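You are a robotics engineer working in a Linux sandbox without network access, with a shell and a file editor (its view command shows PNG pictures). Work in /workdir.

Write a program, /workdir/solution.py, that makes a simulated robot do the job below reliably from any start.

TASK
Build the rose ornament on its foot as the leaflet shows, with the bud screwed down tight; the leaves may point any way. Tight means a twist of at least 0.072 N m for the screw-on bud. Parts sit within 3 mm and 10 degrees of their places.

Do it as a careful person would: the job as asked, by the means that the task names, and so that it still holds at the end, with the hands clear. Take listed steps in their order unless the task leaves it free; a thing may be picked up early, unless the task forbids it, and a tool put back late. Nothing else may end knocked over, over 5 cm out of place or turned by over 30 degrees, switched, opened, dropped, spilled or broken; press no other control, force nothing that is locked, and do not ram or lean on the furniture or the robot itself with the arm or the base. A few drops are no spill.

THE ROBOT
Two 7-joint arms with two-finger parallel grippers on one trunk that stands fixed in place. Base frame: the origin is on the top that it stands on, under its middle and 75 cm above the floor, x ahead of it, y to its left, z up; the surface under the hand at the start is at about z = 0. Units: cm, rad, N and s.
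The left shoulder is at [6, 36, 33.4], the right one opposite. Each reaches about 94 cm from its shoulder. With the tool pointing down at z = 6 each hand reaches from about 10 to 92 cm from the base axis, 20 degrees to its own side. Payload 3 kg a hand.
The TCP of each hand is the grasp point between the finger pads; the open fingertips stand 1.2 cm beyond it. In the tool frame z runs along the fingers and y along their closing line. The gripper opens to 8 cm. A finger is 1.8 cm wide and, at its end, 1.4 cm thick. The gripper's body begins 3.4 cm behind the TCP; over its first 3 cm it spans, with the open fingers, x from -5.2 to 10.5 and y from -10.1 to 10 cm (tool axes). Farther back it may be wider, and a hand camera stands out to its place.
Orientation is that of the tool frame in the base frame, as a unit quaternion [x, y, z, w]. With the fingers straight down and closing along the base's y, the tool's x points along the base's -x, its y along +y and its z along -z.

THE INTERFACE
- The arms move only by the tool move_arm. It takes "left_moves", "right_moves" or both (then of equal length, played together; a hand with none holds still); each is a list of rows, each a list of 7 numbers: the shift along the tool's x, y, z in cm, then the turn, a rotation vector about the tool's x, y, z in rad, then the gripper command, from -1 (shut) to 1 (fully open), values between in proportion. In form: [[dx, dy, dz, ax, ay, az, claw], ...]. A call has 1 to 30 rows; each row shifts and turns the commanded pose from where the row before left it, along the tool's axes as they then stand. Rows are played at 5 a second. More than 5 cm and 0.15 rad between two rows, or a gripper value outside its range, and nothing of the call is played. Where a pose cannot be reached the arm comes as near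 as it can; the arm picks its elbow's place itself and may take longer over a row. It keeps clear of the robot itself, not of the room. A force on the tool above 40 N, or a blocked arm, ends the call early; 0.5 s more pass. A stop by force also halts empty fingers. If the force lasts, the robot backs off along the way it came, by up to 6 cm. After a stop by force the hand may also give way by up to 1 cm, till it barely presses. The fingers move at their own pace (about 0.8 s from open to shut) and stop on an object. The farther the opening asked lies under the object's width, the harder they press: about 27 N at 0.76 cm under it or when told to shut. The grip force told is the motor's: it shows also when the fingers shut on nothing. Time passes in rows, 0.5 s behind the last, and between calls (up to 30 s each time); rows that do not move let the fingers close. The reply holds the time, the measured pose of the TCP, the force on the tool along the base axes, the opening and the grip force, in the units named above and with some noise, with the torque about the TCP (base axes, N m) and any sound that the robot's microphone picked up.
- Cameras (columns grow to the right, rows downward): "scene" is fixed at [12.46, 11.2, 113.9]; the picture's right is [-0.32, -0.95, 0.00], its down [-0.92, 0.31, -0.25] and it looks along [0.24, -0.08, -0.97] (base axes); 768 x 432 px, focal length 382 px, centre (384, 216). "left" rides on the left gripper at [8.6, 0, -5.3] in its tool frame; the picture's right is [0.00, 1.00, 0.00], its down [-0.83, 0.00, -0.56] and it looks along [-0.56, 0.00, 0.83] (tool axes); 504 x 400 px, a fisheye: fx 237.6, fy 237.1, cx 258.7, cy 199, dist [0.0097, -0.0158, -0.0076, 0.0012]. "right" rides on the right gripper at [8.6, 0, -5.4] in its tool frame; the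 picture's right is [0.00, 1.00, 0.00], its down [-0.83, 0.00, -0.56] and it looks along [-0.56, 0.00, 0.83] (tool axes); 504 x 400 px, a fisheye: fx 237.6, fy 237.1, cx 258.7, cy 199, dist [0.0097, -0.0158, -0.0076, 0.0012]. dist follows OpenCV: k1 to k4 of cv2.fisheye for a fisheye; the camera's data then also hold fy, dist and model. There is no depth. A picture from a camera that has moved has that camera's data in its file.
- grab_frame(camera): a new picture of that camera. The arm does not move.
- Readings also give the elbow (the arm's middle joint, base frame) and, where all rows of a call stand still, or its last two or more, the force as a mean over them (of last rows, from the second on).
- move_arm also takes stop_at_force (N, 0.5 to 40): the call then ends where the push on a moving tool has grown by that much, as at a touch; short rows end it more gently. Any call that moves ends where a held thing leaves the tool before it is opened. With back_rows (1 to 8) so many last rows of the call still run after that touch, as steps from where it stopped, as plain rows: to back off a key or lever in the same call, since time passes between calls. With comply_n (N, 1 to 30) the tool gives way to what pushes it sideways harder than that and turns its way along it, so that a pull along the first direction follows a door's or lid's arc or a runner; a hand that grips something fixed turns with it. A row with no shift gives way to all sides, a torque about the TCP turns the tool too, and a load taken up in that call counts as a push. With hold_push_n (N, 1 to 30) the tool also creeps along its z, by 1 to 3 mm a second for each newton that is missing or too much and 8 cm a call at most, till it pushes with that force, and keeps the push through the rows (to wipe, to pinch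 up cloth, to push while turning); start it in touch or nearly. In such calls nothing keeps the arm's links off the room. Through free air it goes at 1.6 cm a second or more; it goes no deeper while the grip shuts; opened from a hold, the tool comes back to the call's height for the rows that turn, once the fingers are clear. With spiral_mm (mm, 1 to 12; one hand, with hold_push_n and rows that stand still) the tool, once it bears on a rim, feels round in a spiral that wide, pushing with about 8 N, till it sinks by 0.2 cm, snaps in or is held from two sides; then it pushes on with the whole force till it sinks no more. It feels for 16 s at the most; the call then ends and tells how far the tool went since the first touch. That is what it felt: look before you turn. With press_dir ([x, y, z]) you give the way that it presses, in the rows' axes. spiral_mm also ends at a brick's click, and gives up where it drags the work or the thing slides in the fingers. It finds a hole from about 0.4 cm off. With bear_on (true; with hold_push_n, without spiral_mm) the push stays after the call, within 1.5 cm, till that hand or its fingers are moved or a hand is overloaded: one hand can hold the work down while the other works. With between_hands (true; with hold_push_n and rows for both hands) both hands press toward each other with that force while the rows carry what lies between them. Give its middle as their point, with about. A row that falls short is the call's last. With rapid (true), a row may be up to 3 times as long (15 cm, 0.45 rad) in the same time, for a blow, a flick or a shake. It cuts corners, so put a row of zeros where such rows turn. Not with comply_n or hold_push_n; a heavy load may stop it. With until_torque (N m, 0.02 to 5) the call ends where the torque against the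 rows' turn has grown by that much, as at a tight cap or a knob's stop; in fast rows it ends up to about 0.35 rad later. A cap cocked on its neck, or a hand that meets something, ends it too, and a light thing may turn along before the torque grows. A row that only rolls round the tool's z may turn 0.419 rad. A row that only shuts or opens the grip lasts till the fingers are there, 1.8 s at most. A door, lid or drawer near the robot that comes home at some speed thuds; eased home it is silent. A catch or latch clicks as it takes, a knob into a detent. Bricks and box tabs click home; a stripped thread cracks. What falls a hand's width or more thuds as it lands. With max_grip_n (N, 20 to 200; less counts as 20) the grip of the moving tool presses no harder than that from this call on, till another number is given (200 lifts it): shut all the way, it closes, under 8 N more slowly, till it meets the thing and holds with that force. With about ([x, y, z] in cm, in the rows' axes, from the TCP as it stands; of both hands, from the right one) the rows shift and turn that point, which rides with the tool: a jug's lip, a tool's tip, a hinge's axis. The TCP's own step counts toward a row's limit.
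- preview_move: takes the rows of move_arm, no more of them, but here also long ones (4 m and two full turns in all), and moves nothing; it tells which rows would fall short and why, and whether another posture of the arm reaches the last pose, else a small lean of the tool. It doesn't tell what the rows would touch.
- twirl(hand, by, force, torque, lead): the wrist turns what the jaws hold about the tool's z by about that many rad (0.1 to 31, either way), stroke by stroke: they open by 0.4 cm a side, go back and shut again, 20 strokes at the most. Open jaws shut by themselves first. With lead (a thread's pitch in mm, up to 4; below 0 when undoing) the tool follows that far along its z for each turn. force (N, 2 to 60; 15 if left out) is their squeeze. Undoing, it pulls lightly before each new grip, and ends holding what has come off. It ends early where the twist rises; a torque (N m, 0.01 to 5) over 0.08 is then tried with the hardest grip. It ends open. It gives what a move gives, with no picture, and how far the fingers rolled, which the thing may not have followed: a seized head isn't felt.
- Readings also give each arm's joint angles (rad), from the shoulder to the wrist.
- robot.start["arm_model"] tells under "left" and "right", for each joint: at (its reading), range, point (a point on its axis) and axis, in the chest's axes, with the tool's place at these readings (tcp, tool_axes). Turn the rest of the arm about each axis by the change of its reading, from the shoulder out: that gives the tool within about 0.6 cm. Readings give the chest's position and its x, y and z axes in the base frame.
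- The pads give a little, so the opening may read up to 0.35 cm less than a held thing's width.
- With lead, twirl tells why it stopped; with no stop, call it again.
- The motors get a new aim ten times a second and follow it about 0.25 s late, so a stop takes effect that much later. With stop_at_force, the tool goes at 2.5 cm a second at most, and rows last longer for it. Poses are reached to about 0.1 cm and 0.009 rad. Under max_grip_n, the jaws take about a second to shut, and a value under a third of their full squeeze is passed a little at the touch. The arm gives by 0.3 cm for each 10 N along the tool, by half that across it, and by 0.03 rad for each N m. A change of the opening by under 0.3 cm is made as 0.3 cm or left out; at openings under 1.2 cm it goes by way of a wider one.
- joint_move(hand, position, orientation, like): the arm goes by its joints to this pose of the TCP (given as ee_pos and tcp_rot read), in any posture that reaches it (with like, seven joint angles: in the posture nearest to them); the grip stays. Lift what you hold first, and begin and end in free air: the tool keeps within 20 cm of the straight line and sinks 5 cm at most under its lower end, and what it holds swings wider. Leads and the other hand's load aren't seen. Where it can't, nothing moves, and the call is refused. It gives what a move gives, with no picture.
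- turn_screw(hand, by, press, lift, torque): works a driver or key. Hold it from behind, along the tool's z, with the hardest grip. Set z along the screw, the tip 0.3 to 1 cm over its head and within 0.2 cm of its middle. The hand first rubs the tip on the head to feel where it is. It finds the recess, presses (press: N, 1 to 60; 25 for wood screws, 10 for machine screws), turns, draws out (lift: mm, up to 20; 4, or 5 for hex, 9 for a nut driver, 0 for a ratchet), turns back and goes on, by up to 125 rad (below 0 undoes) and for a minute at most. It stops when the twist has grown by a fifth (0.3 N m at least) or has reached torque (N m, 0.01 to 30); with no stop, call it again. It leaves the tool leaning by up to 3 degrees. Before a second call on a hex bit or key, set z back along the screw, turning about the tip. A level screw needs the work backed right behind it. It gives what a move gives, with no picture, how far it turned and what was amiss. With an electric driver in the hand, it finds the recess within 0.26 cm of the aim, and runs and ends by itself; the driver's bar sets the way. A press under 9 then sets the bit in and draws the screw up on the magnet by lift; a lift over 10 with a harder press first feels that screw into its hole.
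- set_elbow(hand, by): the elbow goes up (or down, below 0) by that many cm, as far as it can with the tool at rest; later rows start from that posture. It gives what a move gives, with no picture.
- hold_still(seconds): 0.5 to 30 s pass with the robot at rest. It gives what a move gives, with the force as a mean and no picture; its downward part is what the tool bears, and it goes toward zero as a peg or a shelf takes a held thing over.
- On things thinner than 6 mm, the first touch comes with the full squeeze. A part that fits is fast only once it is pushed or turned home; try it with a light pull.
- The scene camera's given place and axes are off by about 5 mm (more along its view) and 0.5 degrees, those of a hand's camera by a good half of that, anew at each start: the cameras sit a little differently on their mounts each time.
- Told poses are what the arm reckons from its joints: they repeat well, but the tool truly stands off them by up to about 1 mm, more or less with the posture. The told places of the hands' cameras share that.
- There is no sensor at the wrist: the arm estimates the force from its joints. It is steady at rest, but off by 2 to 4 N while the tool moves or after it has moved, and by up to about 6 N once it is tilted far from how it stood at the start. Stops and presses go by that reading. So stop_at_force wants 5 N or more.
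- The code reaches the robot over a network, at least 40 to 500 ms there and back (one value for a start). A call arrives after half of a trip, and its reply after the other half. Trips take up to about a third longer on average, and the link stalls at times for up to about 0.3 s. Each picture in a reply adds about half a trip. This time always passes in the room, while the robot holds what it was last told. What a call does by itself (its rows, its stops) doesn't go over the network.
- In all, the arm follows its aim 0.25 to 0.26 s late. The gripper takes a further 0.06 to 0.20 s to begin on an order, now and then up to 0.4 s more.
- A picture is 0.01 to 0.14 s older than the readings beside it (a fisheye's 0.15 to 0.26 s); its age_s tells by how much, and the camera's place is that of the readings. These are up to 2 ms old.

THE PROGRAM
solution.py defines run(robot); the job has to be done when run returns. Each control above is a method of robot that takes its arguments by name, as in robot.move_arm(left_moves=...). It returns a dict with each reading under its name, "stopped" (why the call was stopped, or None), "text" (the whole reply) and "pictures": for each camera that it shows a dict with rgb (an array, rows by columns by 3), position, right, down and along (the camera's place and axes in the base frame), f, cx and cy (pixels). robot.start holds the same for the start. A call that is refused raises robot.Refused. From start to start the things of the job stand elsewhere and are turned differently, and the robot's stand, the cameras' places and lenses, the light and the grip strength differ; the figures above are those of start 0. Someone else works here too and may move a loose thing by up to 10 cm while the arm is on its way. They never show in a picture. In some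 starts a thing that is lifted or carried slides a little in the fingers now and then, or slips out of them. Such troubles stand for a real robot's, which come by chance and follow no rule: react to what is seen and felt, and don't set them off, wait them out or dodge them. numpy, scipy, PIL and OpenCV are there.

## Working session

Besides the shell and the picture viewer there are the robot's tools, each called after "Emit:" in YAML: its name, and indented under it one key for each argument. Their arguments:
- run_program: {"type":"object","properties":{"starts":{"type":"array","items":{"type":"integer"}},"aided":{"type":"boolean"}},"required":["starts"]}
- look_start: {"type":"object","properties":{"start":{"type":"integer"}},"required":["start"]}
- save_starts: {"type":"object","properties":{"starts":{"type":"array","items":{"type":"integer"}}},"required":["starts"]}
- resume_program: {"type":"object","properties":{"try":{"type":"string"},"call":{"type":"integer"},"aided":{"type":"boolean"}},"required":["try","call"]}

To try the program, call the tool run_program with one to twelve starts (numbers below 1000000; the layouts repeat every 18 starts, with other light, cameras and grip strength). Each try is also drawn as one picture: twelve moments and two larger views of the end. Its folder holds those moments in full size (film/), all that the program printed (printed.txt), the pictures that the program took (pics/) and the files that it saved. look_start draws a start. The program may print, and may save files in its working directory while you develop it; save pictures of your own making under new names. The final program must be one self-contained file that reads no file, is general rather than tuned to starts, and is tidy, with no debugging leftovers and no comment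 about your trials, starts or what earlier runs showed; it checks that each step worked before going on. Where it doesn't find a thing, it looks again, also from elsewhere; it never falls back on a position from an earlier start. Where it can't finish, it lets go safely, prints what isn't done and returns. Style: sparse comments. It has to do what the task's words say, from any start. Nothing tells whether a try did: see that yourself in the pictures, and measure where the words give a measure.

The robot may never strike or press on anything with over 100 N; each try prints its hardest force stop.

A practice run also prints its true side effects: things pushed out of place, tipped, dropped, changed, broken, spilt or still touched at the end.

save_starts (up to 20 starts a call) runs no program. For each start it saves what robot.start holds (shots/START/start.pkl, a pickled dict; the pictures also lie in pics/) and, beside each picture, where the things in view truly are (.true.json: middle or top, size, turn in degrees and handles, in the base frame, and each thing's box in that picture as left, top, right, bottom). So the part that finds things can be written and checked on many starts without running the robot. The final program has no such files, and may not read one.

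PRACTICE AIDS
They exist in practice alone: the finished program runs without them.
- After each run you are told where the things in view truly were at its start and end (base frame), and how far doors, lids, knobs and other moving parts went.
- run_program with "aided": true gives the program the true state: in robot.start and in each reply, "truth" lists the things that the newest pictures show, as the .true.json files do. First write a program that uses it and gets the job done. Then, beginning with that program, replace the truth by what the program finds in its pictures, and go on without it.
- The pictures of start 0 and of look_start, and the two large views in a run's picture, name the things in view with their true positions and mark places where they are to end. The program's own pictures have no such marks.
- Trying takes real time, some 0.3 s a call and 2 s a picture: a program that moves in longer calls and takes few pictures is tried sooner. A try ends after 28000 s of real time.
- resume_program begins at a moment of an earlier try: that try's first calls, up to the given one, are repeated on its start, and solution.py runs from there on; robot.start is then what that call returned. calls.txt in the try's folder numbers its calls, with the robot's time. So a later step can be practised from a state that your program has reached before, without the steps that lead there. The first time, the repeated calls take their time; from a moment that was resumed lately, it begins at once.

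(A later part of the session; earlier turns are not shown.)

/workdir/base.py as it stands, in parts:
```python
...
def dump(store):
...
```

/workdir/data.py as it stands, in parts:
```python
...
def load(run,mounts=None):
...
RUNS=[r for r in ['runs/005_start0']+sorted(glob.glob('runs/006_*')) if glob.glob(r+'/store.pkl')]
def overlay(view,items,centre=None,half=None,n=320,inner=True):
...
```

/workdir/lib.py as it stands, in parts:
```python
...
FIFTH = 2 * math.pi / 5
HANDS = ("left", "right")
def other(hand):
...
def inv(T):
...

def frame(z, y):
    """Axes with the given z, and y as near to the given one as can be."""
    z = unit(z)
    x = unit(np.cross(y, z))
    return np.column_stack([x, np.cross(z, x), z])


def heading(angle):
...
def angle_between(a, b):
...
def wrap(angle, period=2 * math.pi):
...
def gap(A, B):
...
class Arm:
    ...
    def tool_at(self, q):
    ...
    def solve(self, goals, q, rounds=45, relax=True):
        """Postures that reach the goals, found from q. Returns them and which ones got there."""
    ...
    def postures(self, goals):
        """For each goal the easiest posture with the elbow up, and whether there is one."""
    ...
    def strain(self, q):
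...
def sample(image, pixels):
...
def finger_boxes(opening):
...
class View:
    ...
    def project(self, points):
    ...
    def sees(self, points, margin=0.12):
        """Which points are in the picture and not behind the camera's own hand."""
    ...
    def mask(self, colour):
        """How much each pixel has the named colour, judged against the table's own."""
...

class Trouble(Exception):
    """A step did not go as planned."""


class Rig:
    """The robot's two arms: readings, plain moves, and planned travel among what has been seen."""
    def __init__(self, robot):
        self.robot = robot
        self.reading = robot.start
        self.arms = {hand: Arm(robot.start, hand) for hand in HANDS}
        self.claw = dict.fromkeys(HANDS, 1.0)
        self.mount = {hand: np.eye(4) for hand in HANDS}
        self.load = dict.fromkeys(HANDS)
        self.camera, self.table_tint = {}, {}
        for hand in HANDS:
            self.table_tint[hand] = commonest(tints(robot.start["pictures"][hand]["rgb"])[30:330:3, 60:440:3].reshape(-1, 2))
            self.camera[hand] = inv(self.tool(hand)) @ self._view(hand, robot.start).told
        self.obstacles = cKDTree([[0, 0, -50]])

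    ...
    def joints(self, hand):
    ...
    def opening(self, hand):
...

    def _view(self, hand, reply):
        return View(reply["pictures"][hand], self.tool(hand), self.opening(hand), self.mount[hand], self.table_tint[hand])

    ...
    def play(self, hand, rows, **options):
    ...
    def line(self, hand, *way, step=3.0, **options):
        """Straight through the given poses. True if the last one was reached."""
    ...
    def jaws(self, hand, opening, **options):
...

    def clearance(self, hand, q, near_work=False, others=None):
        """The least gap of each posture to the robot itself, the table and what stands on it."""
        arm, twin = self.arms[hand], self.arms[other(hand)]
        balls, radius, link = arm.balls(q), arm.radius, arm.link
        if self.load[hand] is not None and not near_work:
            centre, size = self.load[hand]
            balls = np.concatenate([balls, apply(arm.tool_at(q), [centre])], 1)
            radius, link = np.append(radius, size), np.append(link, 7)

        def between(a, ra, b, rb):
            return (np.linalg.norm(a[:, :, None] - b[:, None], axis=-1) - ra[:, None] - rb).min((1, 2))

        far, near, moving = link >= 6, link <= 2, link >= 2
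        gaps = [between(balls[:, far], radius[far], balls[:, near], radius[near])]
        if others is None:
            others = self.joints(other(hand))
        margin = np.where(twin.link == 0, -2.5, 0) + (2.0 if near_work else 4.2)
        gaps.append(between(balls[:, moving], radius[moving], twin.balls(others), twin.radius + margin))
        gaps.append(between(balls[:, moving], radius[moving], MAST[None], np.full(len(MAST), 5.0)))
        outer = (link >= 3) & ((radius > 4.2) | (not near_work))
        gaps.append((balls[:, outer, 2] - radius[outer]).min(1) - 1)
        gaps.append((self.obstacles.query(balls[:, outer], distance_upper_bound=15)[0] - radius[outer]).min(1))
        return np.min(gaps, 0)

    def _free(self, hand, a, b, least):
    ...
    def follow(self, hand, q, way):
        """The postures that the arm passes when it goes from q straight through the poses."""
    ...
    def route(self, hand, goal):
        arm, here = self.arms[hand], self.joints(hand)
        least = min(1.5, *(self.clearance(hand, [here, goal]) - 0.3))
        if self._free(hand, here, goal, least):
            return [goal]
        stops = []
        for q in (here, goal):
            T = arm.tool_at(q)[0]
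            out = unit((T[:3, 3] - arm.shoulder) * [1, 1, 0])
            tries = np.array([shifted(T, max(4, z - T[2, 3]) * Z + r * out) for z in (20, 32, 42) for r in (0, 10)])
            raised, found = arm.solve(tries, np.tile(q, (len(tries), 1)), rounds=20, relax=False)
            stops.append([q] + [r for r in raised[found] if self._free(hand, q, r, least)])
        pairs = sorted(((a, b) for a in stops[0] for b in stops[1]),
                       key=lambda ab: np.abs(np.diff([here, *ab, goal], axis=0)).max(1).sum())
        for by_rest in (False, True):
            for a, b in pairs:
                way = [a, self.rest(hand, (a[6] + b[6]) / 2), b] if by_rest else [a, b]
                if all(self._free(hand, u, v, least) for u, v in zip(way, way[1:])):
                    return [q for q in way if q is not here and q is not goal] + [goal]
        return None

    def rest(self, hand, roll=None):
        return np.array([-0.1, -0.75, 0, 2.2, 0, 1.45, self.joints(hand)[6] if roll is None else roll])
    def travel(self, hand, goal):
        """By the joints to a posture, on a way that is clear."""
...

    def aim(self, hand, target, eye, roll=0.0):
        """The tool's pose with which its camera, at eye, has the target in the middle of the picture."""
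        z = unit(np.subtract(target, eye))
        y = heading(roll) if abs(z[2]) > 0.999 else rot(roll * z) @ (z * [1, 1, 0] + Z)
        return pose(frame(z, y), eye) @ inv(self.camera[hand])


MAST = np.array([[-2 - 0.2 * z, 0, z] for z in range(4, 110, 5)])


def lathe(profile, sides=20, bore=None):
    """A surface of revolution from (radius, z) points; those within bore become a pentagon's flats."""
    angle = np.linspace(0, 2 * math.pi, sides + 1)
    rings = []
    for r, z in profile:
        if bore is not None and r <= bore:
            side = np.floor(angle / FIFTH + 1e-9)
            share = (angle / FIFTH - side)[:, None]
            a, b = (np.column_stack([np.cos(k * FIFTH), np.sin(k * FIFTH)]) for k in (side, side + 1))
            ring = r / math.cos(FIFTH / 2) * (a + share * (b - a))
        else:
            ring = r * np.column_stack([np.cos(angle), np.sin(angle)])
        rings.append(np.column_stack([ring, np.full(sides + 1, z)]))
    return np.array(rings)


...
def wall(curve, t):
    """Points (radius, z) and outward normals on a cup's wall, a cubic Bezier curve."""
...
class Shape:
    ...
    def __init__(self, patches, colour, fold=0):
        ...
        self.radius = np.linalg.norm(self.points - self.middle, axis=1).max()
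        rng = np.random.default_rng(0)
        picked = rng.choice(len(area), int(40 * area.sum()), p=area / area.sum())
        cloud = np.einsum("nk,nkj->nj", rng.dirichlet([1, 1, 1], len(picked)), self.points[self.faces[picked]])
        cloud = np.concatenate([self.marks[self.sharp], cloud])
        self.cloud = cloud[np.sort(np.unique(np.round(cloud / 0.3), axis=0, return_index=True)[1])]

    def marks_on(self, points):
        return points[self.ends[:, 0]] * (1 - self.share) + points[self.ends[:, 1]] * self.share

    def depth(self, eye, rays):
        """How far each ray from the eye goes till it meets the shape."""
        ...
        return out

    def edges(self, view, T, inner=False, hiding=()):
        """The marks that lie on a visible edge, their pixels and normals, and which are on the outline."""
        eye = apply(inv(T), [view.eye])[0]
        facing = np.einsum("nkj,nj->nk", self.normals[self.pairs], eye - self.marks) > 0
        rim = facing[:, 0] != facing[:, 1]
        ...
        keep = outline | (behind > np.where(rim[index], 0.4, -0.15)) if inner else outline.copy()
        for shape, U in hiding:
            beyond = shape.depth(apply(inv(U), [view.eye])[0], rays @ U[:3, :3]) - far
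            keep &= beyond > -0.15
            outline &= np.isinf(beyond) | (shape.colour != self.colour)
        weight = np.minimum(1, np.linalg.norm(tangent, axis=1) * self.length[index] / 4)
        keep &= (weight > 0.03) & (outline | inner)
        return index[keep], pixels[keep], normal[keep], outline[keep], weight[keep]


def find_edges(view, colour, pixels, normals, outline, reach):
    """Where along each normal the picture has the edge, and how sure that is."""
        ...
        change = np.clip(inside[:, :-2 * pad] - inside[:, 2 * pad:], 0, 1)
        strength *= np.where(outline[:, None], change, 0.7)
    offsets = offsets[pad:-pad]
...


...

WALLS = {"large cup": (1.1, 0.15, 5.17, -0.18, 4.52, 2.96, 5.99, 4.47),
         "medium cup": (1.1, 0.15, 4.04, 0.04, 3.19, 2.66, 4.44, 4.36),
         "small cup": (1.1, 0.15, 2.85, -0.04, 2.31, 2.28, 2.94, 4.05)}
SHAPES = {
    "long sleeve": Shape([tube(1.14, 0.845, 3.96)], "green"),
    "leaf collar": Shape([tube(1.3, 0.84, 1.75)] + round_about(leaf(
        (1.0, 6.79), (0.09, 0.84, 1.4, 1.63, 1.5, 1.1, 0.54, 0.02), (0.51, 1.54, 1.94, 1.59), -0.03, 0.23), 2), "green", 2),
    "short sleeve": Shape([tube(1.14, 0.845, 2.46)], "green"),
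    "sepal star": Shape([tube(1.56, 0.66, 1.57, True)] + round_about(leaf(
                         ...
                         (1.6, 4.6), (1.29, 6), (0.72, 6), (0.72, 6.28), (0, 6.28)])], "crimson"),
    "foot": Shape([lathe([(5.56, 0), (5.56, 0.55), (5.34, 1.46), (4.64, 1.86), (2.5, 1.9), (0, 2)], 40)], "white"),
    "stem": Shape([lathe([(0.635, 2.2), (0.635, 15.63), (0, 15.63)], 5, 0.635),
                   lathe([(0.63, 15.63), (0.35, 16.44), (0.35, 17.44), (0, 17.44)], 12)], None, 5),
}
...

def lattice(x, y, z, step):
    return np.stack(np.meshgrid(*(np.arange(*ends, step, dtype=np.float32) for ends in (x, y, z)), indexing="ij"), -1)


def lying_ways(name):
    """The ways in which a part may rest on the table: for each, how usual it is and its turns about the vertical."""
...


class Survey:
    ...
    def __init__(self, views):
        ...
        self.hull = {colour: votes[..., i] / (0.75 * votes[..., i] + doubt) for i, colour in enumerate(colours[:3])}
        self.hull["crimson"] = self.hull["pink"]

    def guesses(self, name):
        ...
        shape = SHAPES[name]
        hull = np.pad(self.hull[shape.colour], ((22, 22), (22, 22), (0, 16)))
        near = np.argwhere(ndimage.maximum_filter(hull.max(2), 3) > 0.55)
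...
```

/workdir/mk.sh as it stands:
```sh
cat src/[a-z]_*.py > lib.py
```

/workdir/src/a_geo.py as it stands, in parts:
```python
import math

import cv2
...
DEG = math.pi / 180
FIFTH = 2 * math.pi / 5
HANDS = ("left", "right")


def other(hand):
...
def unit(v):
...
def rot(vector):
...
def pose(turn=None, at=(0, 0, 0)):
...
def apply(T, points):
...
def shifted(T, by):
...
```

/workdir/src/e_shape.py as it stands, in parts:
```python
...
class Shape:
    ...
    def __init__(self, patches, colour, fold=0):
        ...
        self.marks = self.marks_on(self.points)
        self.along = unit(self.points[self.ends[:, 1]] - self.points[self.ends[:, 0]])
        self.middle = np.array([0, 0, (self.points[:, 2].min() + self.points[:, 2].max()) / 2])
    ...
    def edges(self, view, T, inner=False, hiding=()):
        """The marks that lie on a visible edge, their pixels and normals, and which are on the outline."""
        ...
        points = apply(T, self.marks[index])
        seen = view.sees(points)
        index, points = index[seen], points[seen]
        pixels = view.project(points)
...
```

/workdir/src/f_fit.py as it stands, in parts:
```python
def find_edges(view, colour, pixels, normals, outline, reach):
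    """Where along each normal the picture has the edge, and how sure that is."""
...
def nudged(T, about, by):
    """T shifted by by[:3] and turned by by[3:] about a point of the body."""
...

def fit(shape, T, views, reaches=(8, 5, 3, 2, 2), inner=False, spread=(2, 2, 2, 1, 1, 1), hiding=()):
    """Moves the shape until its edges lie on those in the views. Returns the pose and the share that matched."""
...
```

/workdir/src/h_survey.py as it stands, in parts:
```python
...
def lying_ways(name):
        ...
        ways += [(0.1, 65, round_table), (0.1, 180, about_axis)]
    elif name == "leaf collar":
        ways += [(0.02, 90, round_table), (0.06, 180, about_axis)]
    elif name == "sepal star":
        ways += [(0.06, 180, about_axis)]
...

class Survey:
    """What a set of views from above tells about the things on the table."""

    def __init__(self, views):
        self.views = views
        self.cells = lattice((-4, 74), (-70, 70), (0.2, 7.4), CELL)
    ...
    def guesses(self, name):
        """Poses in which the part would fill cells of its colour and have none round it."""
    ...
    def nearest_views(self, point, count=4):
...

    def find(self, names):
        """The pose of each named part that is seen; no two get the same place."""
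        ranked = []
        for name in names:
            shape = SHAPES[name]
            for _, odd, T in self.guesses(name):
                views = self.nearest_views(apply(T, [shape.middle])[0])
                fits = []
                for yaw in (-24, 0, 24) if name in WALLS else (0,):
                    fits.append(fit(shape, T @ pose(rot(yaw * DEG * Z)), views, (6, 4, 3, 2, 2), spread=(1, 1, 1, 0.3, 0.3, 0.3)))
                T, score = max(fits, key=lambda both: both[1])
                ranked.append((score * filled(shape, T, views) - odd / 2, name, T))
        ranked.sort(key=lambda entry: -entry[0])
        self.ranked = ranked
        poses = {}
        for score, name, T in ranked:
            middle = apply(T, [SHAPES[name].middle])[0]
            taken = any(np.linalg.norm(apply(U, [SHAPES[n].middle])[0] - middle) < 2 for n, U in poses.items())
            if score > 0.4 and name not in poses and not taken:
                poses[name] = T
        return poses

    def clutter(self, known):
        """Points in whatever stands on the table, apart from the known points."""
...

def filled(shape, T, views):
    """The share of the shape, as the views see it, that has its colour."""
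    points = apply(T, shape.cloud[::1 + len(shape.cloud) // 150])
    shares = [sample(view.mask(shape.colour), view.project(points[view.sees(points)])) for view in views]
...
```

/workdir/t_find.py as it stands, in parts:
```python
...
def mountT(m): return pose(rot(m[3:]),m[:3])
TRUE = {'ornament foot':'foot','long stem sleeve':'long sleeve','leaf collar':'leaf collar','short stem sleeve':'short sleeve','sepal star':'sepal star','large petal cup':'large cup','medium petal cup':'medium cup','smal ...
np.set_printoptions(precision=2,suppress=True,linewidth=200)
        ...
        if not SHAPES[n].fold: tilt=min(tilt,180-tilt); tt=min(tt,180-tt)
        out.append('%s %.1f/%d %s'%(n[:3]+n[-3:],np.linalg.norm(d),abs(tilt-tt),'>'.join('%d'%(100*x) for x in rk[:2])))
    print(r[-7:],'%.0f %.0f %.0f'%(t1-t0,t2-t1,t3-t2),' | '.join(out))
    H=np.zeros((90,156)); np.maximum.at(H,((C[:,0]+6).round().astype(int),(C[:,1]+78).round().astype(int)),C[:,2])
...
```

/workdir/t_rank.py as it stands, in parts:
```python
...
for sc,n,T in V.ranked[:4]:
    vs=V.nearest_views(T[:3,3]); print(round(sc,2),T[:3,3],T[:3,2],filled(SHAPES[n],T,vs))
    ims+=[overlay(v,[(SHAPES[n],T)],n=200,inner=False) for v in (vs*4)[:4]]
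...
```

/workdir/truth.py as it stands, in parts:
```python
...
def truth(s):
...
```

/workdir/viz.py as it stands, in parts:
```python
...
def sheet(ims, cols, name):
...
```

View /workdir/m0.png

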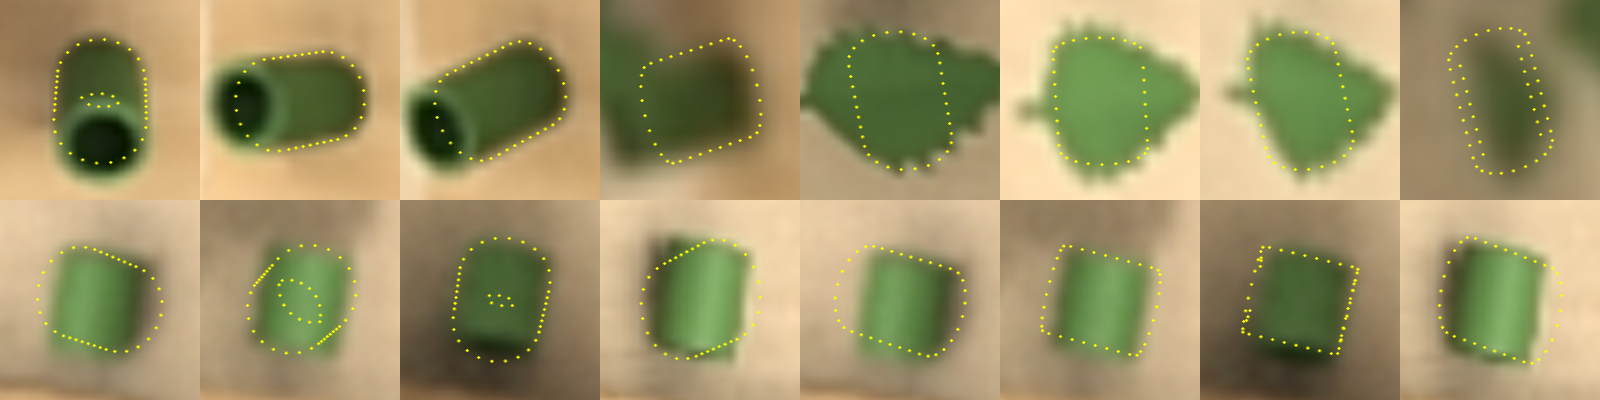

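```bash
cd /workdir; python - <<'E'
s=open('src/f_fit.py').read()
i=s.index('def fit(')
s=s[:i]+'''def fit(shape, T, views, reaches=(8, 5, 3, 2, 2), spread=(2, 2, 2, 1, 1, 1), inner=False, hiding=(), riders=()):
    """Moves the shape, and those that ride on it, until their edges lie on the edges in the views.

    Returns the pose and the share of the outline that matched."""
    moved, stiffness, score = np.zeros(6), np.diag(1 / np.square(spread)), 0.0
    for reach in reaches:
        centre = apply(T, [shape.middle])[0]
        bodies = [(shape, T)] + [(rider, T @ offset) for rider, offset in riders]
        terms = []
        for view, (body, U) in itertools.product(views, bodies):
            before = [both for both in bodies if both[0] is not body] + list(hiding)
            index, pixels, normals, outline, weight = body.edges(view, U, inner and reach <= 3, before)
            if len(index) < 4:
                continue
            offset, sure = find_edges(view, body.colour, pixels, normals, outline, reach)
            points = apply(U, body.marks[index])
            d = np.stack([np.einsum("ij,ij->i", view.project(points + 0.01 * e) - pixels, normals) / 0.01
                          for e in (X, Y, Z)], 1)
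            terms.append((np.concatenate([d, np.cross(points - centre, d)], 1), offset, weight * sure, weight * outline))
        if not terms:
            return T, 0.0
        J, e, w, n = (np.concatenate(column) for column in zip(*terms))
        by = np.zeros(6)
        for scale in (0.6, 0.3, 0.2):
            W = J.T * (w / (1 + ((e - J @ by) / max(0.5, scale * reach)) ** 2))
            by = np.linalg.solve(W @ J + stiffness, W @ e - stiffness @ moved)
        moved += by
        T = nudged(T, shape.middle, by)
        good = (w > 0) * np.exp(-((e - J @ by) / 1.3) ** 2)
        score = float(n @ good / (n.sum() + 2))
    return T, score


def colour_match(shape, T, views, hiding=()):
    """How much more of the shape's colour the views show just within its outline than just without."""
    steps, weights = [[0]], [[2]]
    for view in views:
        _, pixels, normals, _, weight = shape.edges(view, T, hiding=hiding)
        inside, outside = (sample(view.mask(shape.colour), pixels + k * normals) for k in (-2, 3))
        steps.append(np.clip(inside - outside, 0, 1))
        weights.append(weight)
    return float(np.average(np.concatenate(steps), weights=np.concatenate(weights)))


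def settle(shape, T, views, reaches, hiding=()):
    """Fits a loose part as lying flat on the table or on a board, or else as leaning. Returns a score and the pose."""
    def judged(start, spread, handicap):
        U, score = fit(shape, start, views, reaches, spread, True, hiding)
        return (score + colour_match(shape, U, views, hiding)) / 2 - handicap, U

    lowest = apply(T, shape.points)[:, 2].min()
    flat = max((judged(shifted(T, (level - lowest) * Z), FLAT, 0) for level in (0, BOARD)), key=first)
    return max(flat, judged(flat[1], (1, 1, 1, 0.3, 0.3, 0.3), 0.03), key=first)
'''
open('src/f_fit.py','w').write(s)
s=open('src/a_geo.py').read()
s=s.replace("import math\n","import itertools\nimport math\nfrom operator import itemgetter\n").replace('HANDS = ("left", "right")\n','HANDS = ("left", "right")\nfirst = itemgetter(0)\n')
open('src/a_geo.py','w').write(s)
s=open('src/f_fit.py').read()
s="\n\nBOARD = 0.9\nFLAT = (1, 1, 0.005, 0.002, 0.002, 0.3)\n"+s
open('src/f_fit.py','w').write(s)
s=open('src/h_survey.py').read()
a=s.index("                fits = []"); b=s.index("        ranked.sort")
s=s[:a]+'''                yaws = (-24, 0, 24) if name in WALLS else (0,)
                score, T = max((settle(shape, T @ pose(rot(yaw * DEG * Z)), views, (5, 3, 2, 2)) for yaw in yaws), key=first)
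                ranked.append((score - odd / 2, name, T))
'''+s[b:]
s=s[:s.index("\n\ndef filled")]
open('src/h_survey.py','w').write(s)
s=open('src/e_shape.py').read()
s=s.replace("""        seen = view.sees(points)
""","""        seen = view.sees(points) & self.telling[index]
""").replace("""        self.along = unit(""","""        self.telling = (np.hypot(*self.marks[:, :2].T) > 0.9) | (colour is None)
        self.along = unit(""")
open('src/e_shape.py','w').write(s)
E
sed -i 's/,filled(SHAPES\[n\],T,vs)//' t_rank.py; ./mk.sh; python t_find.py
```

```text
_start0 1 3 0 foooot 0.1/0 88 | loneve 0.2/2 86>63 | lealar 0.1/0 87>64 | shoeve 0.2/8 79>78 | septar 0.3/0 84>73 | larcup 0.3/0 86 | medcup 0.2/0 86 | smacup 0.2/0 80>56 | budbud 0.1/0 91
start19 1 3 0 foooot 0.0/0 88 | loneve 0.1/0 88>70 | lealar 0.1/0 87>64 | shoeve 0.2/8 81>76 | septar 0.4/0 85>74 | larcup 0.2/0 85 | medcup 0.2/0 86 | smacup 0.1/0 79>54 | budbud 0.1/0 94>26
start20 1 3 0 foooot 0.1/0 86 | loneve 0.3/5 84>68 | lealar 0.0/0 89>63 | shoeve 0.1/0 82>77 | septar 0.4/0 83>72 | larcup 0.3/0 85 | medcup 0.2/0 85 | smacup 0.1/7 80>61 | budbud 0.1/1 91>28
start21 1 4 0 foooot 0.1/0 85 | loneve 0.1/0 78>73 | lealar 0.2/0 80>49 | shoeve 0.1/9 80>78 | septar 0.4/0 84>74 | larcup 0.3/0 80 | medcup 0.2/0 81>47 | smacup 0.1/0 78>55 | budbud 0.1/0 92
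start22 1 3 0 foooot 0.1/0 86 | loneve 0.2/0 86>69 | lealar 0.1/0 87>70 | shoeve 0.2/79 78>70 | septar 0.4/0 85>75 | larcup 0.2/0 83 | medcup 0.2/0 84 | smacup 0.1/0 78>56 | budbud 0.2/0 92
start23 1 4 0 foooot 0.1/0 87 | loneve 0.3/3 87>67 | lealar 0.1/0 88>57 | shoeve 0.1/0 83>78 | septar 0.4/0 83>75 | larcup 0.3/0 85 | medcup 0.2/0 86 | smacup 0.2/4 79>67 | budbud 0.1/0 92>35
start24 1 4 0 foooot 0.0/0 89 | loneve 0.1/0 81>71 | lealar 0.0/0 86>66 | shoeve 0.1/0 76>74 | septar 0.3/0 86>73 | larcup 0.3/0 84 | medcup 0.1/0 82 | smacup 0.2/0 77>57 | budbud 0.0/0 94
start26 1 5 0 foooot 0.0/0 85 | loneve 0.2/5 85>69 | lealar 0.1/0 87>61 | shoeve 0.2/8 83>79 | septar 0.5/0 85>74 | larcup 0.1/0 82 | medcup 0.3/0 83 | smacup 0.3/5 76>56 | budbud 0.2/0 91>32
start27 1 5 0 foooot 0.1/0 88 | loneve 0.2/0 88>68 | lealar 0.1/0 91>72 | shoeve 0.2/6 82>78 | septar 0.4/0 86>76 | larcup 0.3/0 84 | medcup 0.1/0 86>42 | smacup 0.2/0 80>73 | budbud 0.2/0 94>34
start28 1 4 0 foooot 0.1/0 90 | loneve 0.0/0 82>73 | lealar 0.1/0 90>63 | shoeve 0.2/6 80>80 | septar 0.4/0 86>74 | larcup 0.2/0 87 | medcup 0.1/0 87 | smacup 0.3/5 76>62 | budbud 0.1/2 93>38
start29 1 4 0 foooot 0.1/0 88 | loneve 0.0/0 80>73 | lealar 0.1/0 90 | shoeve 0.1/0 78>76 | septar 0.4/0 82>75 | larcup 0.3/0 88 | medcup 0.2/0 86>45 | smacup 0.2/2 80>66 | budbud 0.2/0 94>36
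start30 1 3 0 foooot 0.1/0 87 | loneve 0.1/0 83>71 | lealar 0.0/0 90 | shoeve 0.1/0 77>75 | septar 0.4/0 86>74 | larcup 0.2/0 84 | medcup 0.2/0 88 | smacup 0.2/0 79>56 | budbud 0.2/0 93>36
```

```bash
cd /workdir; python - <<'E'
s=open('src/h_survey.py').read()
a=s.index("    def find("); b=s.index("    def clutter")
s=s[:a]+'''    def find(self, names):
        """For each named part that is seen, the poses that it may have there, the likeliest first."""
        ranked = []
        for name in names:
            for _, odd, T in self.guesses(name):
                score, T = best_rest(name, T, self.nearest_views(middle_of(name, T)), (5, 3, 2, 2))
                ranked.append((score - odd / 2, name, odd, T))
        ranked.sort(key=first, reverse=True)
        self.ranked = ranked
        places, found = {}, {}
        for score, name, odd, T in ranked:
            middle = middle_of(name, T)
            owner = [n for n, place in places.items() if np.linalg.norm(place - middle) < 2.2]
            refuted = any(n == name and np.linalg.norm(place - middle) < 2.2 for n, place in self.refuted)
            if score > 0.58 and name not in places and not owner and not refuted:
                places[name], found[name] = middle, [(odd, T)]
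            elif owner == [name]:
                found[name].append((odd, T))
        return found

'''+s[b:]
s=s.replace("def __init__(self, views):\n        self.views = views","def __init__(self, views, refuted=()):\n        self.views, self.refuted = views, refuted")
s=s.replace('''class Survey:''','''def middle_of(name, T):
    return apply(T, [SHAPES[name].middle])[0]


def best_rest(name, T, views, reaches, hiding=()):
    """Settles a part from each of the turns about the vertical that look alike from afar."""
    shape, lying = SHAPES[name], abs(T[2, 2]) < 0.7
    yaws = (-24, 0, 24) if name in WALLS else (0, 45, 90, 135) if lying and name == "short sleeve" else (0,)
    starts = [nudged(T, shape.middle, np.array([0, 0, 0, 0, 0, yaw * DEG])) for yaw in yaws]
    return max((settle(shape, start, views, reaches, hiding) for start in starts), key=first)


class Survey:''')
open('src/h_survey.py','w').write(s)
s=open('src/f_fit.py').read()
s=s.replace('''    lowest = apply(T, shape.points)[:, 2].min()
    flat = max((judged(shifted(T, (level - lowest) * Z), FLAT, 0) for level in (0, BOARD)), key=first)
    return max(flat, judged(flat[1], (1, 1, 1, 0.3, 0.3, 0.3), 0.03), key=first)
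''','''    axis = T[:3, 2]
    level = np.sign(axis[2]) * Z if abs(axis[2]) > 0.7 else unit(axis * [1, 1, 0])
    U = nudged(T, shape.middle, np.concatenate([np.zeros(3), angle_between(axis, level) * unit(np.cross(axis, level))]))
    lowest = apply(U, shape.points)[:, 2].min()
    flat = max((judged(shifted(U, (floor - lowest) * Z), FLAT, 0) for floor in (0, BOARD)), key=first)
    return max(flat, *(judged(start, LEANING, 0.03) for start in (T, flat[1])), key=first)
''').replace("FLAT = (1, 1, 0.005, 0.002, 0.002, 0.3)\n","FLAT = (1, 1, 0.005, 0.002, 0.002, 0.3)\nLEANING = (1, 1, 1, 0.3, 0.3, 0.3)\n")
open('src/f_fit.py','w').write(s)
E
cat > t_close.py <<'E'
from data import *
import sys,time
from viz import sheet
INST,P,MOUNT,OFF=pickle.load(open('ba1.pkl','rb'))
def mountT(m): return pose(rot(m[3:]),m[:3])
TRUE = {'ornament foot':'foot','long stem sleeve':'long sleeve','leaf collar':'leaf collar','short stem sleeve':'short sleeve','sepal star':'sepal star','large petal cup':'large cup','medium petal cup':'medium cup','small petal cup':'small cup','screw-on bud':'bud'}
BACK={v:k for k,v in TRUE.items()}
np.set_printoptions(precision=2,suppress=True,linewidth=200)
R=[]
for r in [RUNS[int(a)] for a in sys.argv[1:]] or RUNS:
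    S=load(r,{h:mountT(MOUNT[r][h]*[1,1,1,0,0,0]+np.r_[np.cross(MOUNT[r][h][3:],[0,-1.5,11]),0,0,0]) for h in HANDS})
    t0=time.time(); V=Survey([s['view'] for s in S if s['tag']=='survey']); F=V.find(list(TRUE.values())); out=[]; t1=time.time()
    for n in list(TRUE.values())[1:]:
        cs=[s for s in S if s['tag']==BACK[n]]
        if n not in F: out.append(n+' MISSING'); continue
        if len(cs)<2: continue
        t=cs[0]['true'].get(BACK[n]); 
        if t is None: out.append(n+' ?'); continue
        vs=[s['view'] for s in cs[:2]]
        res=sorted([(lambda sc,U:(sc-odd/2,U))(*best_rest(n,T,vs,(10,6,3,2,2))) for odd,T in F[n]],key=first,reverse=True)
        T=res[0][1]; d=middle_of(n,T)-t['centre']
        tilt=math.degrees(angle_between(T[:3,2],Z)); tt=t['tilt']
        if not SHAPES[n].fold: tilt=min(tilt,180-tilt); tt=min(tt,180-tt)
        out.append('%s %.1f/%d %s'%(n[:3]+n[-3:],np.linalg.norm(d),abs(tilt-tt),'>'.join('%d'%(100*x[0]) for x in res[:2])))
        R.append((r,n,T,vs,res[0][0]))
    print(r[-7:],'%.0f %.0f'%(t1-t0,time.time()-t1),' | '.join(out))
pickle.dump([(r,n,T,sc) for r,n,T,vs,sc in R],open('close.pkl','wb'))
R.sort(key=lambda x:x[4])
sheet([overlay(v,[(SHAPES[n],T)],n=200) for r,n,T,vs,sc in R[:8] for v in vs],8,'m0.png')
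E
./mk.sh; python t_close.py
```

```text
_start0 7 3 lealar 0.1/0 45>30 | shoeve 0.1/0 90>60 | septar 0.4/0 80>64 | larcup 0.2/0 88 | medcup 0.1/0 88>38 | smacup 0.2/0 84>29 | budbud 0.2/0 87
start19 7 3 lealar 0.0/0 94>72 | shoeve 0.1/0 92>63 | septar 0.4/0 86>75 | larcup 0.2/0 86 | medcup 0.1/0 84>21 | smacup 0.1/0 88>27 | budbud 0.1/0 84
start20 8 2 loneve 0.1/0 92 | lealar 0.2/0 89>58 | shoeve 0.1/0 90>50 | septar 0.3/0 83>72 | larcup 0.2/0 85 | medcup 0.2/0 84 | smacup 0.1/0 85>36 | budbud 0.1/6 86
start21 8 3 loneve 0.1/0 90 | lealar 0.1/0 77>25 | shoeve 0.1/0 91>49 | septar 0.4/0 82>72 | larcup 0.2/0 81 | medcup 0.2/0 86>21 | smacup 0.1/0 91>34 | budbud 0.1/1 90
start22 6 2 loneve 0.2/2 89 | lealar 0.1/0 91>54 | shoeve 0.1/0 88>59 | septar 0.4/0 84>74 | larcup 0.2/0 86 | medcup 0.1/0 83 | smacup 0.1/0 86>35 | budbud 0.2/1 87
start23 7 2 lealar 0.1/0 92>74 | shoeve 0.1/0 90>48 | septar 0.3/0 85>66 | larcup 0.2/0 83 | medcup 0.2/0 87 | smacup 0.2/0 85>38 | budbud 0.2/0 89
start24 5 2 loneve 0.2/1 87 | lealar 0.1/0 92>66 | shoeve 0.1/0 86>50 | septar 0.4/0 86>73 | larcup 0.2/0 86 | medcup 0.2/0 82 | smacup 0.2/0 87>26 | budbud 0.0/0 90
start26 7 2 lealar 0.1/0 89>63 | shoeve 0.1/0 90>57 | septar 0.5/0 84>77 | larcup 0.2/0 85 | medcup 0.2/0 84 | smacup 0.2/0 86>75 | budbud 0.2/1 87
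start27 6 2 loneve 0.1/0 90 | lealar 0.1/0 94>56 | shoeve 0.1/0 90>53 | septar 0.4/0 85>73 | larcup 0.2/0 87 | medcup 0.2/0 89 | smacup 0.2/0 89>38 | budbud 0.3/0 91
start28 7 2 loneve 0.0/0 92 | lealar 0.2/0 88>63 | shoeve 0.1/0 91>54 | septar 0.3/0 82>79 | larcup 0.2/0 87 | medcup 0.2/0 83 | smacup 0.1/0 84>37 | budbud 0.2/2 88
start29 6 2 loneve 0.1/0 91 | lealar 0.1/0 93 | shoeve 0.1/0 86 | septar 0.4/0 86>67 | larcup 0.3/0 90 | medcup 0.1/0 87>20 | smacup 0.2/0 88>35 | budbud 0.1/0 87
start30 6 3 loneve 0.1/0 83 | lealar 0.1/0 90 | shoeve 0.1/0 88>60 | septar 0.3/0 84>80 | larcup 0.2/0 88>24 | medcup 0.1/0 84 | smacup 0.2/0 90>41 | budbud 0.3/0 87
```

View /workdir/m0.png

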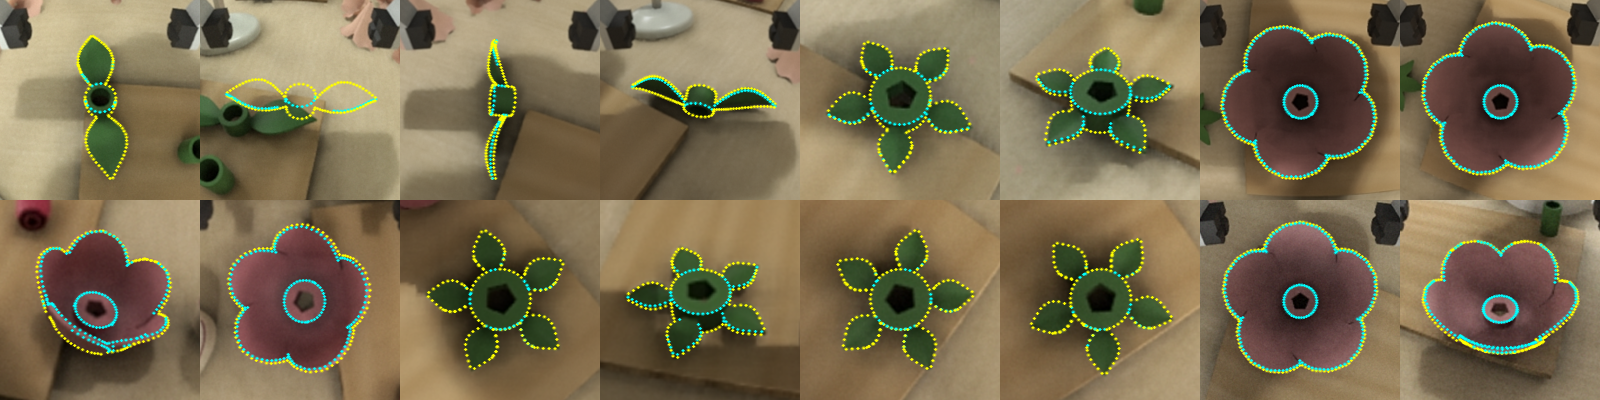

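```bash
cd /workdir; cat > t_end.py <<'E'
from data import *
from viz import sheet
INST,P,MOUNT,OFF=pickle.load(open('ba1.pkl','rb'))
def mountT(m): return pose(rot(m[3:]),m[:3])
C={r:T for r,n,T,sc in pickle.load(open('close.pkl','rb')) if n=='bud'}
FLIP=pose(rot(math.pi*X),[0,0,6.15])
ims=[]
def rough(v,T):
    to=unit(v.eye-T[:3,3]); c=-to@T[:3,2]
    a=np.arange(0,2*math.pi,0.2); ring=np.stack([np.cos(a),np.sin(a),0*a],-1)
    pts=apply(T,(np.array([0.6,0.75,0.9])[:,None,None]*ring).reshape(-1,3))
    g=np.log(sample(v.smooth[...,0],v.project(pts))+5)
    return c,np.percentile(g,85)-np.percentile(g,15),v.sees(pts).all()
out=[]
for r,T in C.items():
    S=load(r,{h:mountT(MOUNT[r][h]) for h in HANDS})
    vs=[s['view'] for s in S if s['tag']=='screw-on bud']
    fits=[settle(SHAPES['bud'],U,vs,(4,3,2,2)) for U in (T,T@FLIP)]
    for k,(sc,U) in enumerate(fits):
        for v in vs:
            c,s,ok=rough(v,U)
            if c>0.2 and ok:
                g=np.linspace(-1.8,1.8,110); p=np.stack(np.broadcast_arrays(g[None],g[:,None],0),-1)
                im=np.clip(sample(v.rgb,v.project(apply(U,p.reshape(-1,3)))).reshape(110,110,3)*1.8,0,255).astype(np.uint8)
                cv2.putText(im,'%.2f c%.1f'%(s,c),(2,12),0,0.42,(255,255,0),1); cv2.putText(im,'%s %+.2f'%(r[-2:],sc-fits[1-k][0]),(2,106),0,0.42,(255,255,0),1); out.append((s,im))
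out.sort(key=first); sheet([i for s,i in out],12,'m0.png')
from truth import truth
for l in range(18):
    t=truth(l)
    if 'screw-on bud' in t and 'ornament foot' in t: print(l,t['screw-on bud']['centre'],t['screw-on bud']['tilt'],np.hypot(*(np.array(t['screw-on bud']['centre'])-t['ornament foot']['centre'])[:2]).round(1),end=' | ')
E
python t_end.py
```

```text
0 [21.5, -15.1, 2.5] 89 13.2 | 1 [27.3, -16.6, 2.5] 89 15.2 | 2 [27.2, -12.5, 2.0] 107 13.7 | 3 [19.0, -27.6, 2.5] 89 28.7 | 4 [34.1, -14.3, 2.5] 89 16.2 | 5 [32.3, -10.4, 1.6] 89 12.0 | 6 [30.8, -25.7, 2.5] 89 22.6 | 7 [45.9, -11.5, 1.6] 89 20.1 | 8 [33.4, -25.1, 2.5] 89 23.0 | 9 [23.5, -27.6, 2.5] 89 30.9 | 10 [23.9, -42.4, 2.5] 87 38.4 | 11 [39.5, -17.6, 1.5] 89 19.0 | 12 [22.0, -37.5, 2.5] 89 37.1 | 13 [44.3, -15.1, 1.6] 89 22.8 | 14 [35.7, -30.9, 2.5] 89 31.0 | 15 [37.7, -37.9, 1.8] 100 34.4 | 16 [31.0, -2.0, 1.6] 89 9.6 | 17 [23.9, -37.3, 2.5] 89 35.2 | 
```

View /workdir/m0.png

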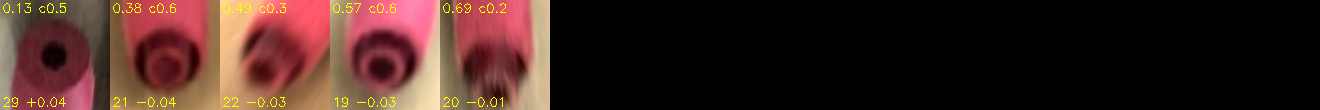

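```bash
cd /workdir; python - <<'E'
s=open('src/f_fit.py').read()
s=s.replace("FLAT = (1, 1, 0.005, 0.002, 0.002, 0.3)\nLEANING = (1, 1, 1, 0.3, 0.3, 0.3)\n",
"""# How far a pose may be off: along x, y and z, then about them.
FLAT = (4, 4, 0.02, 0.008, 0.008, 1.2)
LOOSE = (4, 4, 4, 1.2, 1.2, 1.2)
KNOWN = (0.12, 0.12, 0.12, 0.025, 0.025, 0.025)
SLIDING = (4, 4, 0.004, 0.001, 0.001, 0.001)
""").replace("LEANING","LOOSE")
s=s.replace("def fit(shape, T, views, reaches=(8, 5, 3, 2, 2), spread=(2, 2, 2, 1, 1, 1), inner=False, hiding=(), riders=()):","def fit(shape, T, views, reaches, spread, hiding=(), riders=()):")
s=s.replace("np.diag(1 / np.square(spread))","np.diag(16 / np.square(spread))")
s=s.replace("index, pixels, normals, outline, weight = body.edges(view, U, inner and reach <= 3, before)","index, pixels, normals, outline, contrast, weight = body.edges(view, U, reach <= 3, before)")
s=s.replace("pixels, normals, outline, reach)\n            points","pixels, normals, contrast, reach)\n            points")
s=s.replace("def find_edges(view, colour, pixels, normals, outline, reach)","def find_edges(view, colour, pixels, normals, contrast, reach)").replace("np.where(outline[:, None], change, 0.7)","np.where(contrast[:, None], change, 0.7)")
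s=s.replace("""        _, pixels, normals, _, weight = shape.edges(view, T, hiding=hiding)
""","""        _, pixels, normals, _, contrast, weight = shape.edges(view, T, False, hiding)
""").replace("weights.append(weight)\n    return","weights.append(weight * contrast)\n    return")
s=s.replace("fit(shape, start, views, reaches, spread, True, hiding)","fit(shape, start, views, reaches, spread, hiding)")
s+='''

def mount_from_pads(views):
    """Where a hand's camera sits on its mount, from where it sees the open fingers' dark pads."""
    view = views[0]
    grey = np.log(np.mean([each.smooth.sum(-1) for each in views], 0) + 30)
    face, back = view.opening / 2, view.opening / 2 + 0.9
    corners = np.array([[0.9, face, 0.95], [0.9, back, 0.95], [0.9, back, -0.5], [-0.92, back, -0.5], [-0.92, face, -0.5]])
    share = np.linspace(0.15, 0.85, 8)[:, None]
    marks = np.concatenate([a + share * (b - a) for a, b in zip(corners, corners[1:])])
    along = np.repeat(unit(np.diff(corners, axis=0)), 8, 0)
    marks = apply(view.tool, np.concatenate([marks, marks * [1, -1, 1]]))
    along = np.concatenate([along, along * [-1, 1, -1]]) @ view.tool[:3, :3].T
    pixels = view.project(marks)
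    normals = unit((view.project(marks + 0.01 * along) - pixels)[:, ::-1] * [1, -1])
    normals *= np.sign(((pixels - view.project(marks.reshape(2, -1, 3).mean(1)).repeat(32, 0)) * normals).sum())
    best = np.zeros(3)
    for step, reach in ((0.2, 3), (0.06, 1.5), (0.015, 0.8)):
        tries = best + step * lattice((-6, 7), (-6, 7), (-6, 7), 1).reshape(-1, 3)
        pixels = view.project(marks - tries[:, None] @ view.T[:3, :3].T)
        score = np.minimum(sample(grey, pixels + reach * normals) - sample(grey, pixels - reach * normals), 0.6).mean(1)
        best = np.average(tries, 0, np.exp((score - score.max()) / 0.01))
    return pose(None, best)


def stem_yaw(views, foot, low):
    """The turn of the five-sided stem above the given height, from where its corners show."""
    yaws, radius = np.arange(72) * DEG, 0.78
    across, shifts = np.arange(-44, 45) * 0.025, np.arange(-6, 7) * 0.02
    zones = [across < -0.7, np.abs(across) < 0.7, across > 0.7]
    total = np.zeros(len(yaws))
    for view in views:
        toward = (view.eye - foot) * [1, 1, 0]
        far, side = np.linalg.norm(toward), np.cross(Z, unit(toward))
        angle = yaws[:, None] + np.arange(5) * FIFTH - math.atan2(toward[1], toward[0])
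        corners = radius * np.sin(angle) * far / (far - radius * np.cos(angle)) + shifts[:, None, None]
        seen = far * np.cos(np.maximum(np.abs(wrap(angle)) - FIFTH / 2, 0)) > radius * math.cos(FIFTH / 2)
        votes = np.zeros((len(shifts), len(yaws)))
        for top in np.arange(15.2, low + 1.9, -2):
            axis = foot + np.arange(top - 2, top, 0.1)[:, None] * Z
            if not view.sees(axis, 0.9).all():
                continue
            strip = np.log(sample(view.smooth, view.project(axis[:, None] + across[:, None] * side)) + 20)
            slope = np.median(np.gradient(strip, axis=1), 0)
            blur = np.linalg.norm(axis[10] - view.eye) / view.focal[0]
            basis = np.exp(-0.5 * ((across - corners[..., None]) / blur) ** 2) * seen[..., None]
            basis = np.concatenate([basis, np.broadcast_to(zones, basis.shape[:2] + (3, len(across)))], 2)
            along = basis @ slope
            explained = (along * np.linalg.solve(basis @ np.swapaxes(basis, 2, 3) + 0.05 * np.eye(8), along)).sum((2, 3))
            votes -= np.log(1.02 * (slope ** 2).sum() - explained + 1e-9)
        total += votes.max(0)
    return yaws[total.argmax()]


def smooth_end(T, views):
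    """Above zero where the views show the bud's plain lower end at the origin of T, below for its ringed top."""
    rings = np.array([r * heading(a) for r in (0.6, 0.75, 0.9) for a in np.arange(0, 6.2, 0.2)])
    points, evidence = apply(T, rings), 0.0
    for view in views:
        if unit(T[:3, 3] - view.eye) @ T[:3, 2] > 0.3 and view.sees(points).all():
            low, high = np.percentile(np.log(sample(view.smooth[..., 0], view.project(points)) + 5), [15, 85])
            evidence += np.clip(0.27 - (high - low), -0.2, 0.2)
    return evidence
'''
open('src/f_fit.py','w').write(s)

s=open('src/e_shape.py').read()
a=s.index("    def edges(")
s=s[:a]+'''    def edges(self, view, T, inner, hiding=()):
        """The marks on visible edges: their pixels and normals, which are on the outline, which of those stand
        against another colour, and their weights."""
'''+s[s.index("        eye = apply(inv(T), [view.eye])[0]\n        facing"):]
s=s.replace("""        for shape, U in hiding:
            beyond""","""        contrast = outline.copy()
        for shape, U in hiding:
            if not shape.meets(U, view.eye, rays):
                continue
            beyond""").replace("outline &= np.isinf(beyond) | (shape.colour != self.colour)","contrast &= np.isinf(beyond) | (KINDS.get(shape.colour, shape.colour) != KINDS.get(self.colour, self.colour))")
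s=s.replace("keep &= (weight > 0.03) & (outline | inner)","keep &= (weight > 0.03) & (contrast | inner)").replace("outline[keep], weight[keep]","outline[keep], contrast[keep], weight[keep]")
s=s.replace('''    def depth(self''','''    def meets(self, T, eye, rays):
        toward = apply(T, [self.middle])[0] - eye
        return bool((np.linalg.norm(np.cross(rays, toward), axis=1) < self.radius).any())

    def depth(self''')
s=s.replace("\n\ndef lathe(",'\n\nKINDS = {"crimson": "pink"}\n\n\ndef lathe(',1)
open('src/e_shape.py','w').write(s)

s=open('src/h_survey.py').read()
a=s.index("def lattice"); b=s.index("def lying_ways")
lat=s[a:b]; s=s[:a]+s[b:]
s=s.replace('''        self.hull["crimson"] = self.hull["pink"]
''','').replace("self.hull[shape.colour]","self.hull[KINDS.get(shape.colour, shape.colour)]")
s=s.replace("def __init__(self, views, refuted=()):\n        self.views, self.refuted = views, refuted","def __init__(self, views):\n        self.views = views")
s=s.replace("def find(self, names):","def find(self, names, hiding, refuted):").replace("self.nearest_views(middle_of(name, T)), (5, 3, 2, 2))","self.nearest_views(middle_of(name, T)), (5, 3, 2, 2), hiding)")
s=s.replace("        self.ranked = ranked\n","").replace("refuted = any(n == name and np.linalg.norm(place - middle) < 2.2 for n, place in self.refuted)","wrong = any(n == name and np.linalg.norm(place - middle) < 1.5 for n, place in refuted)").replace("and not refuted:","and not wrong:")
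open('src/h_survey.py','w').write(s)
s=open('src/a_geo.py').read()
s+="\n\n"+lat.rstrip()+"\n"
s=s.replace("import math\n","import math\nfrom collections import namedtuple\n")
s=s.replace("def frame(z, y):",'''def backed(tool, by):
    return shifted(tool, -np.asarray(by)[..., None] * tool[..., :3, 2])


def at_height(T, z):
    return shifted(T, (z - T[..., 2, 3])[..., None] * Z)


def frame(z, y):''')
open('src/a_geo.py','w').write(s)

s=open('src/g_parts.py').read()
s=s.replace("(2.5, 1.9), (0, 2)], 40)","(2.5, 1.9), (0, 2)], 40)").replace("(0.635, 2.2), (0.635, 15.63), (0, 15.63)","(0.635, 2.8), (0.635, SHOULDER), (0, SHOULDER)").replace("(0.63, 15.63), (0.35, 16.44)","(0.63, SHOULDER), (0.35, 16.44)")
s=s.replace('WALLS = {','''# The parts in the leaflet's order, each with the height at which its underside belongs.
SEAT = {"long sleeve": 2.8, "leaf collar": 6.8, "short sleeve": 8.6, "sepal star": 11.1,
        "large cup": 12.7, "medium cup": 13.87, "small cup": 15.05, "bud": 16.27}
SHOULDER, STEM_TOP = 15.63, 17.5
WALLS = {''')
open('src/g_parts.py','w').write(s)

s=open('src/d_rig.py').read()
s=s.replace('''            centre, size = self.load[hand]
            balls = np.concatenate([balls, apply(arm.tool_at(q), [centre])], 1)
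            radius, link = np.append(radius, size), np.append(link, 7)
''','''            load = self.load[hand]
            balls = np.concatenate([balls, apply(arm.tool_at(q), load)], 1)
            radius, link = np.append(radius, np.full(len(load), 1.0)), np.append(link, np.full(len(load), 7))
''')
s=s.replace('''        if others is None:
            others = self.joints(other(hand))
''','''        others = self.rest(other(hand)) if alone else self.joints(other(hand))
''').replace("near_work=False, others=None","near_work=False, alone=False")
s=s.replace('''        return None

    def rest''','''        rng = np.random.default_rng(0)
        tries = np.clip((here + goal) / 2 + rng.normal(0, 0.5, (400, 7)), arm.low + 0.2, arm.high - 0.2)
        tries = tries[self.clearance(hand, tries) > 3]
        for via in sorted(tries, key=lambda q: np.abs(q - here).sum() + np.abs(q - goal).sum()):
            if self._free(hand, here, via, least) and self._free(hand, via, goal, least):
                return [via, goal]
        return None

    def rest''')
s=s.replace("self.camera[hand] = inv(self.tool(hand)) @ self._view(hand, robot.start).told","self.camera[hand] = inv(self.tool(hand)) @ self.view(hand, robot.start).told").replace("self._view(","self.view(").replace("def _view(","def view(")
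a=s.index("    def aim(")
s=s[:a]+'''    def use(self, hand):
        """Gives this hand the room: the other one goes to rest."""
        idle = other(hand)
        if np.abs(self.joints(idle) - self.rest(idle)).max() > 0.25:
            self.travel(idle, self.rest(idle))

    def aim(self, hand, target, eye, ahead=None):
        """The tool's pose with which its camera, at eye, has the target in the middle and the fingers ahead."""
        z = unit(np.subtract(target, eye))
        return pose(frame(z, z * [1, 1, 0] + Z if ahead is None else ahead), eye) @ inv(self.camera[hand])

    def effort(self, hand, q):
        """What speaks against each posture: strained joints, little room and a long way."""
        room = self.clearance(hand, q, alone=True)
        way = (np.abs(q - self.joints(hand)) * [1, 1, 1, 1, 0.7, 0.7, 0.3]).max(1)
        return np.where(room > 0.5, self.arms[hand].strain(q) + 0.15 * way + 0.3 * np.maximum(0, 2.5 - room), np.inf)
'''
s=s.replace("\n\nclass Trouble","\n\nMAST = np.array([[-2 - 0.2 * z, 0, z] for z in range(4, 110, 5)])\n\n\nclass Trouble",1)
open('src/d_rig.py','w').write(s)
E
cat > src/i_grasp.py <<'E'


DOWN = np.diag([-1.0, 1, -1])
# The hand behind its fingers, as boxes in the tool's axes: palm, the box on its back, camera, bracket and wrist.
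HAND = np.array([[[-2.4, -10.2, -6], [2.4, 10.2, -3.4]], [[-3.3, -10.5, -11], [3.3, 10.5, -6]],
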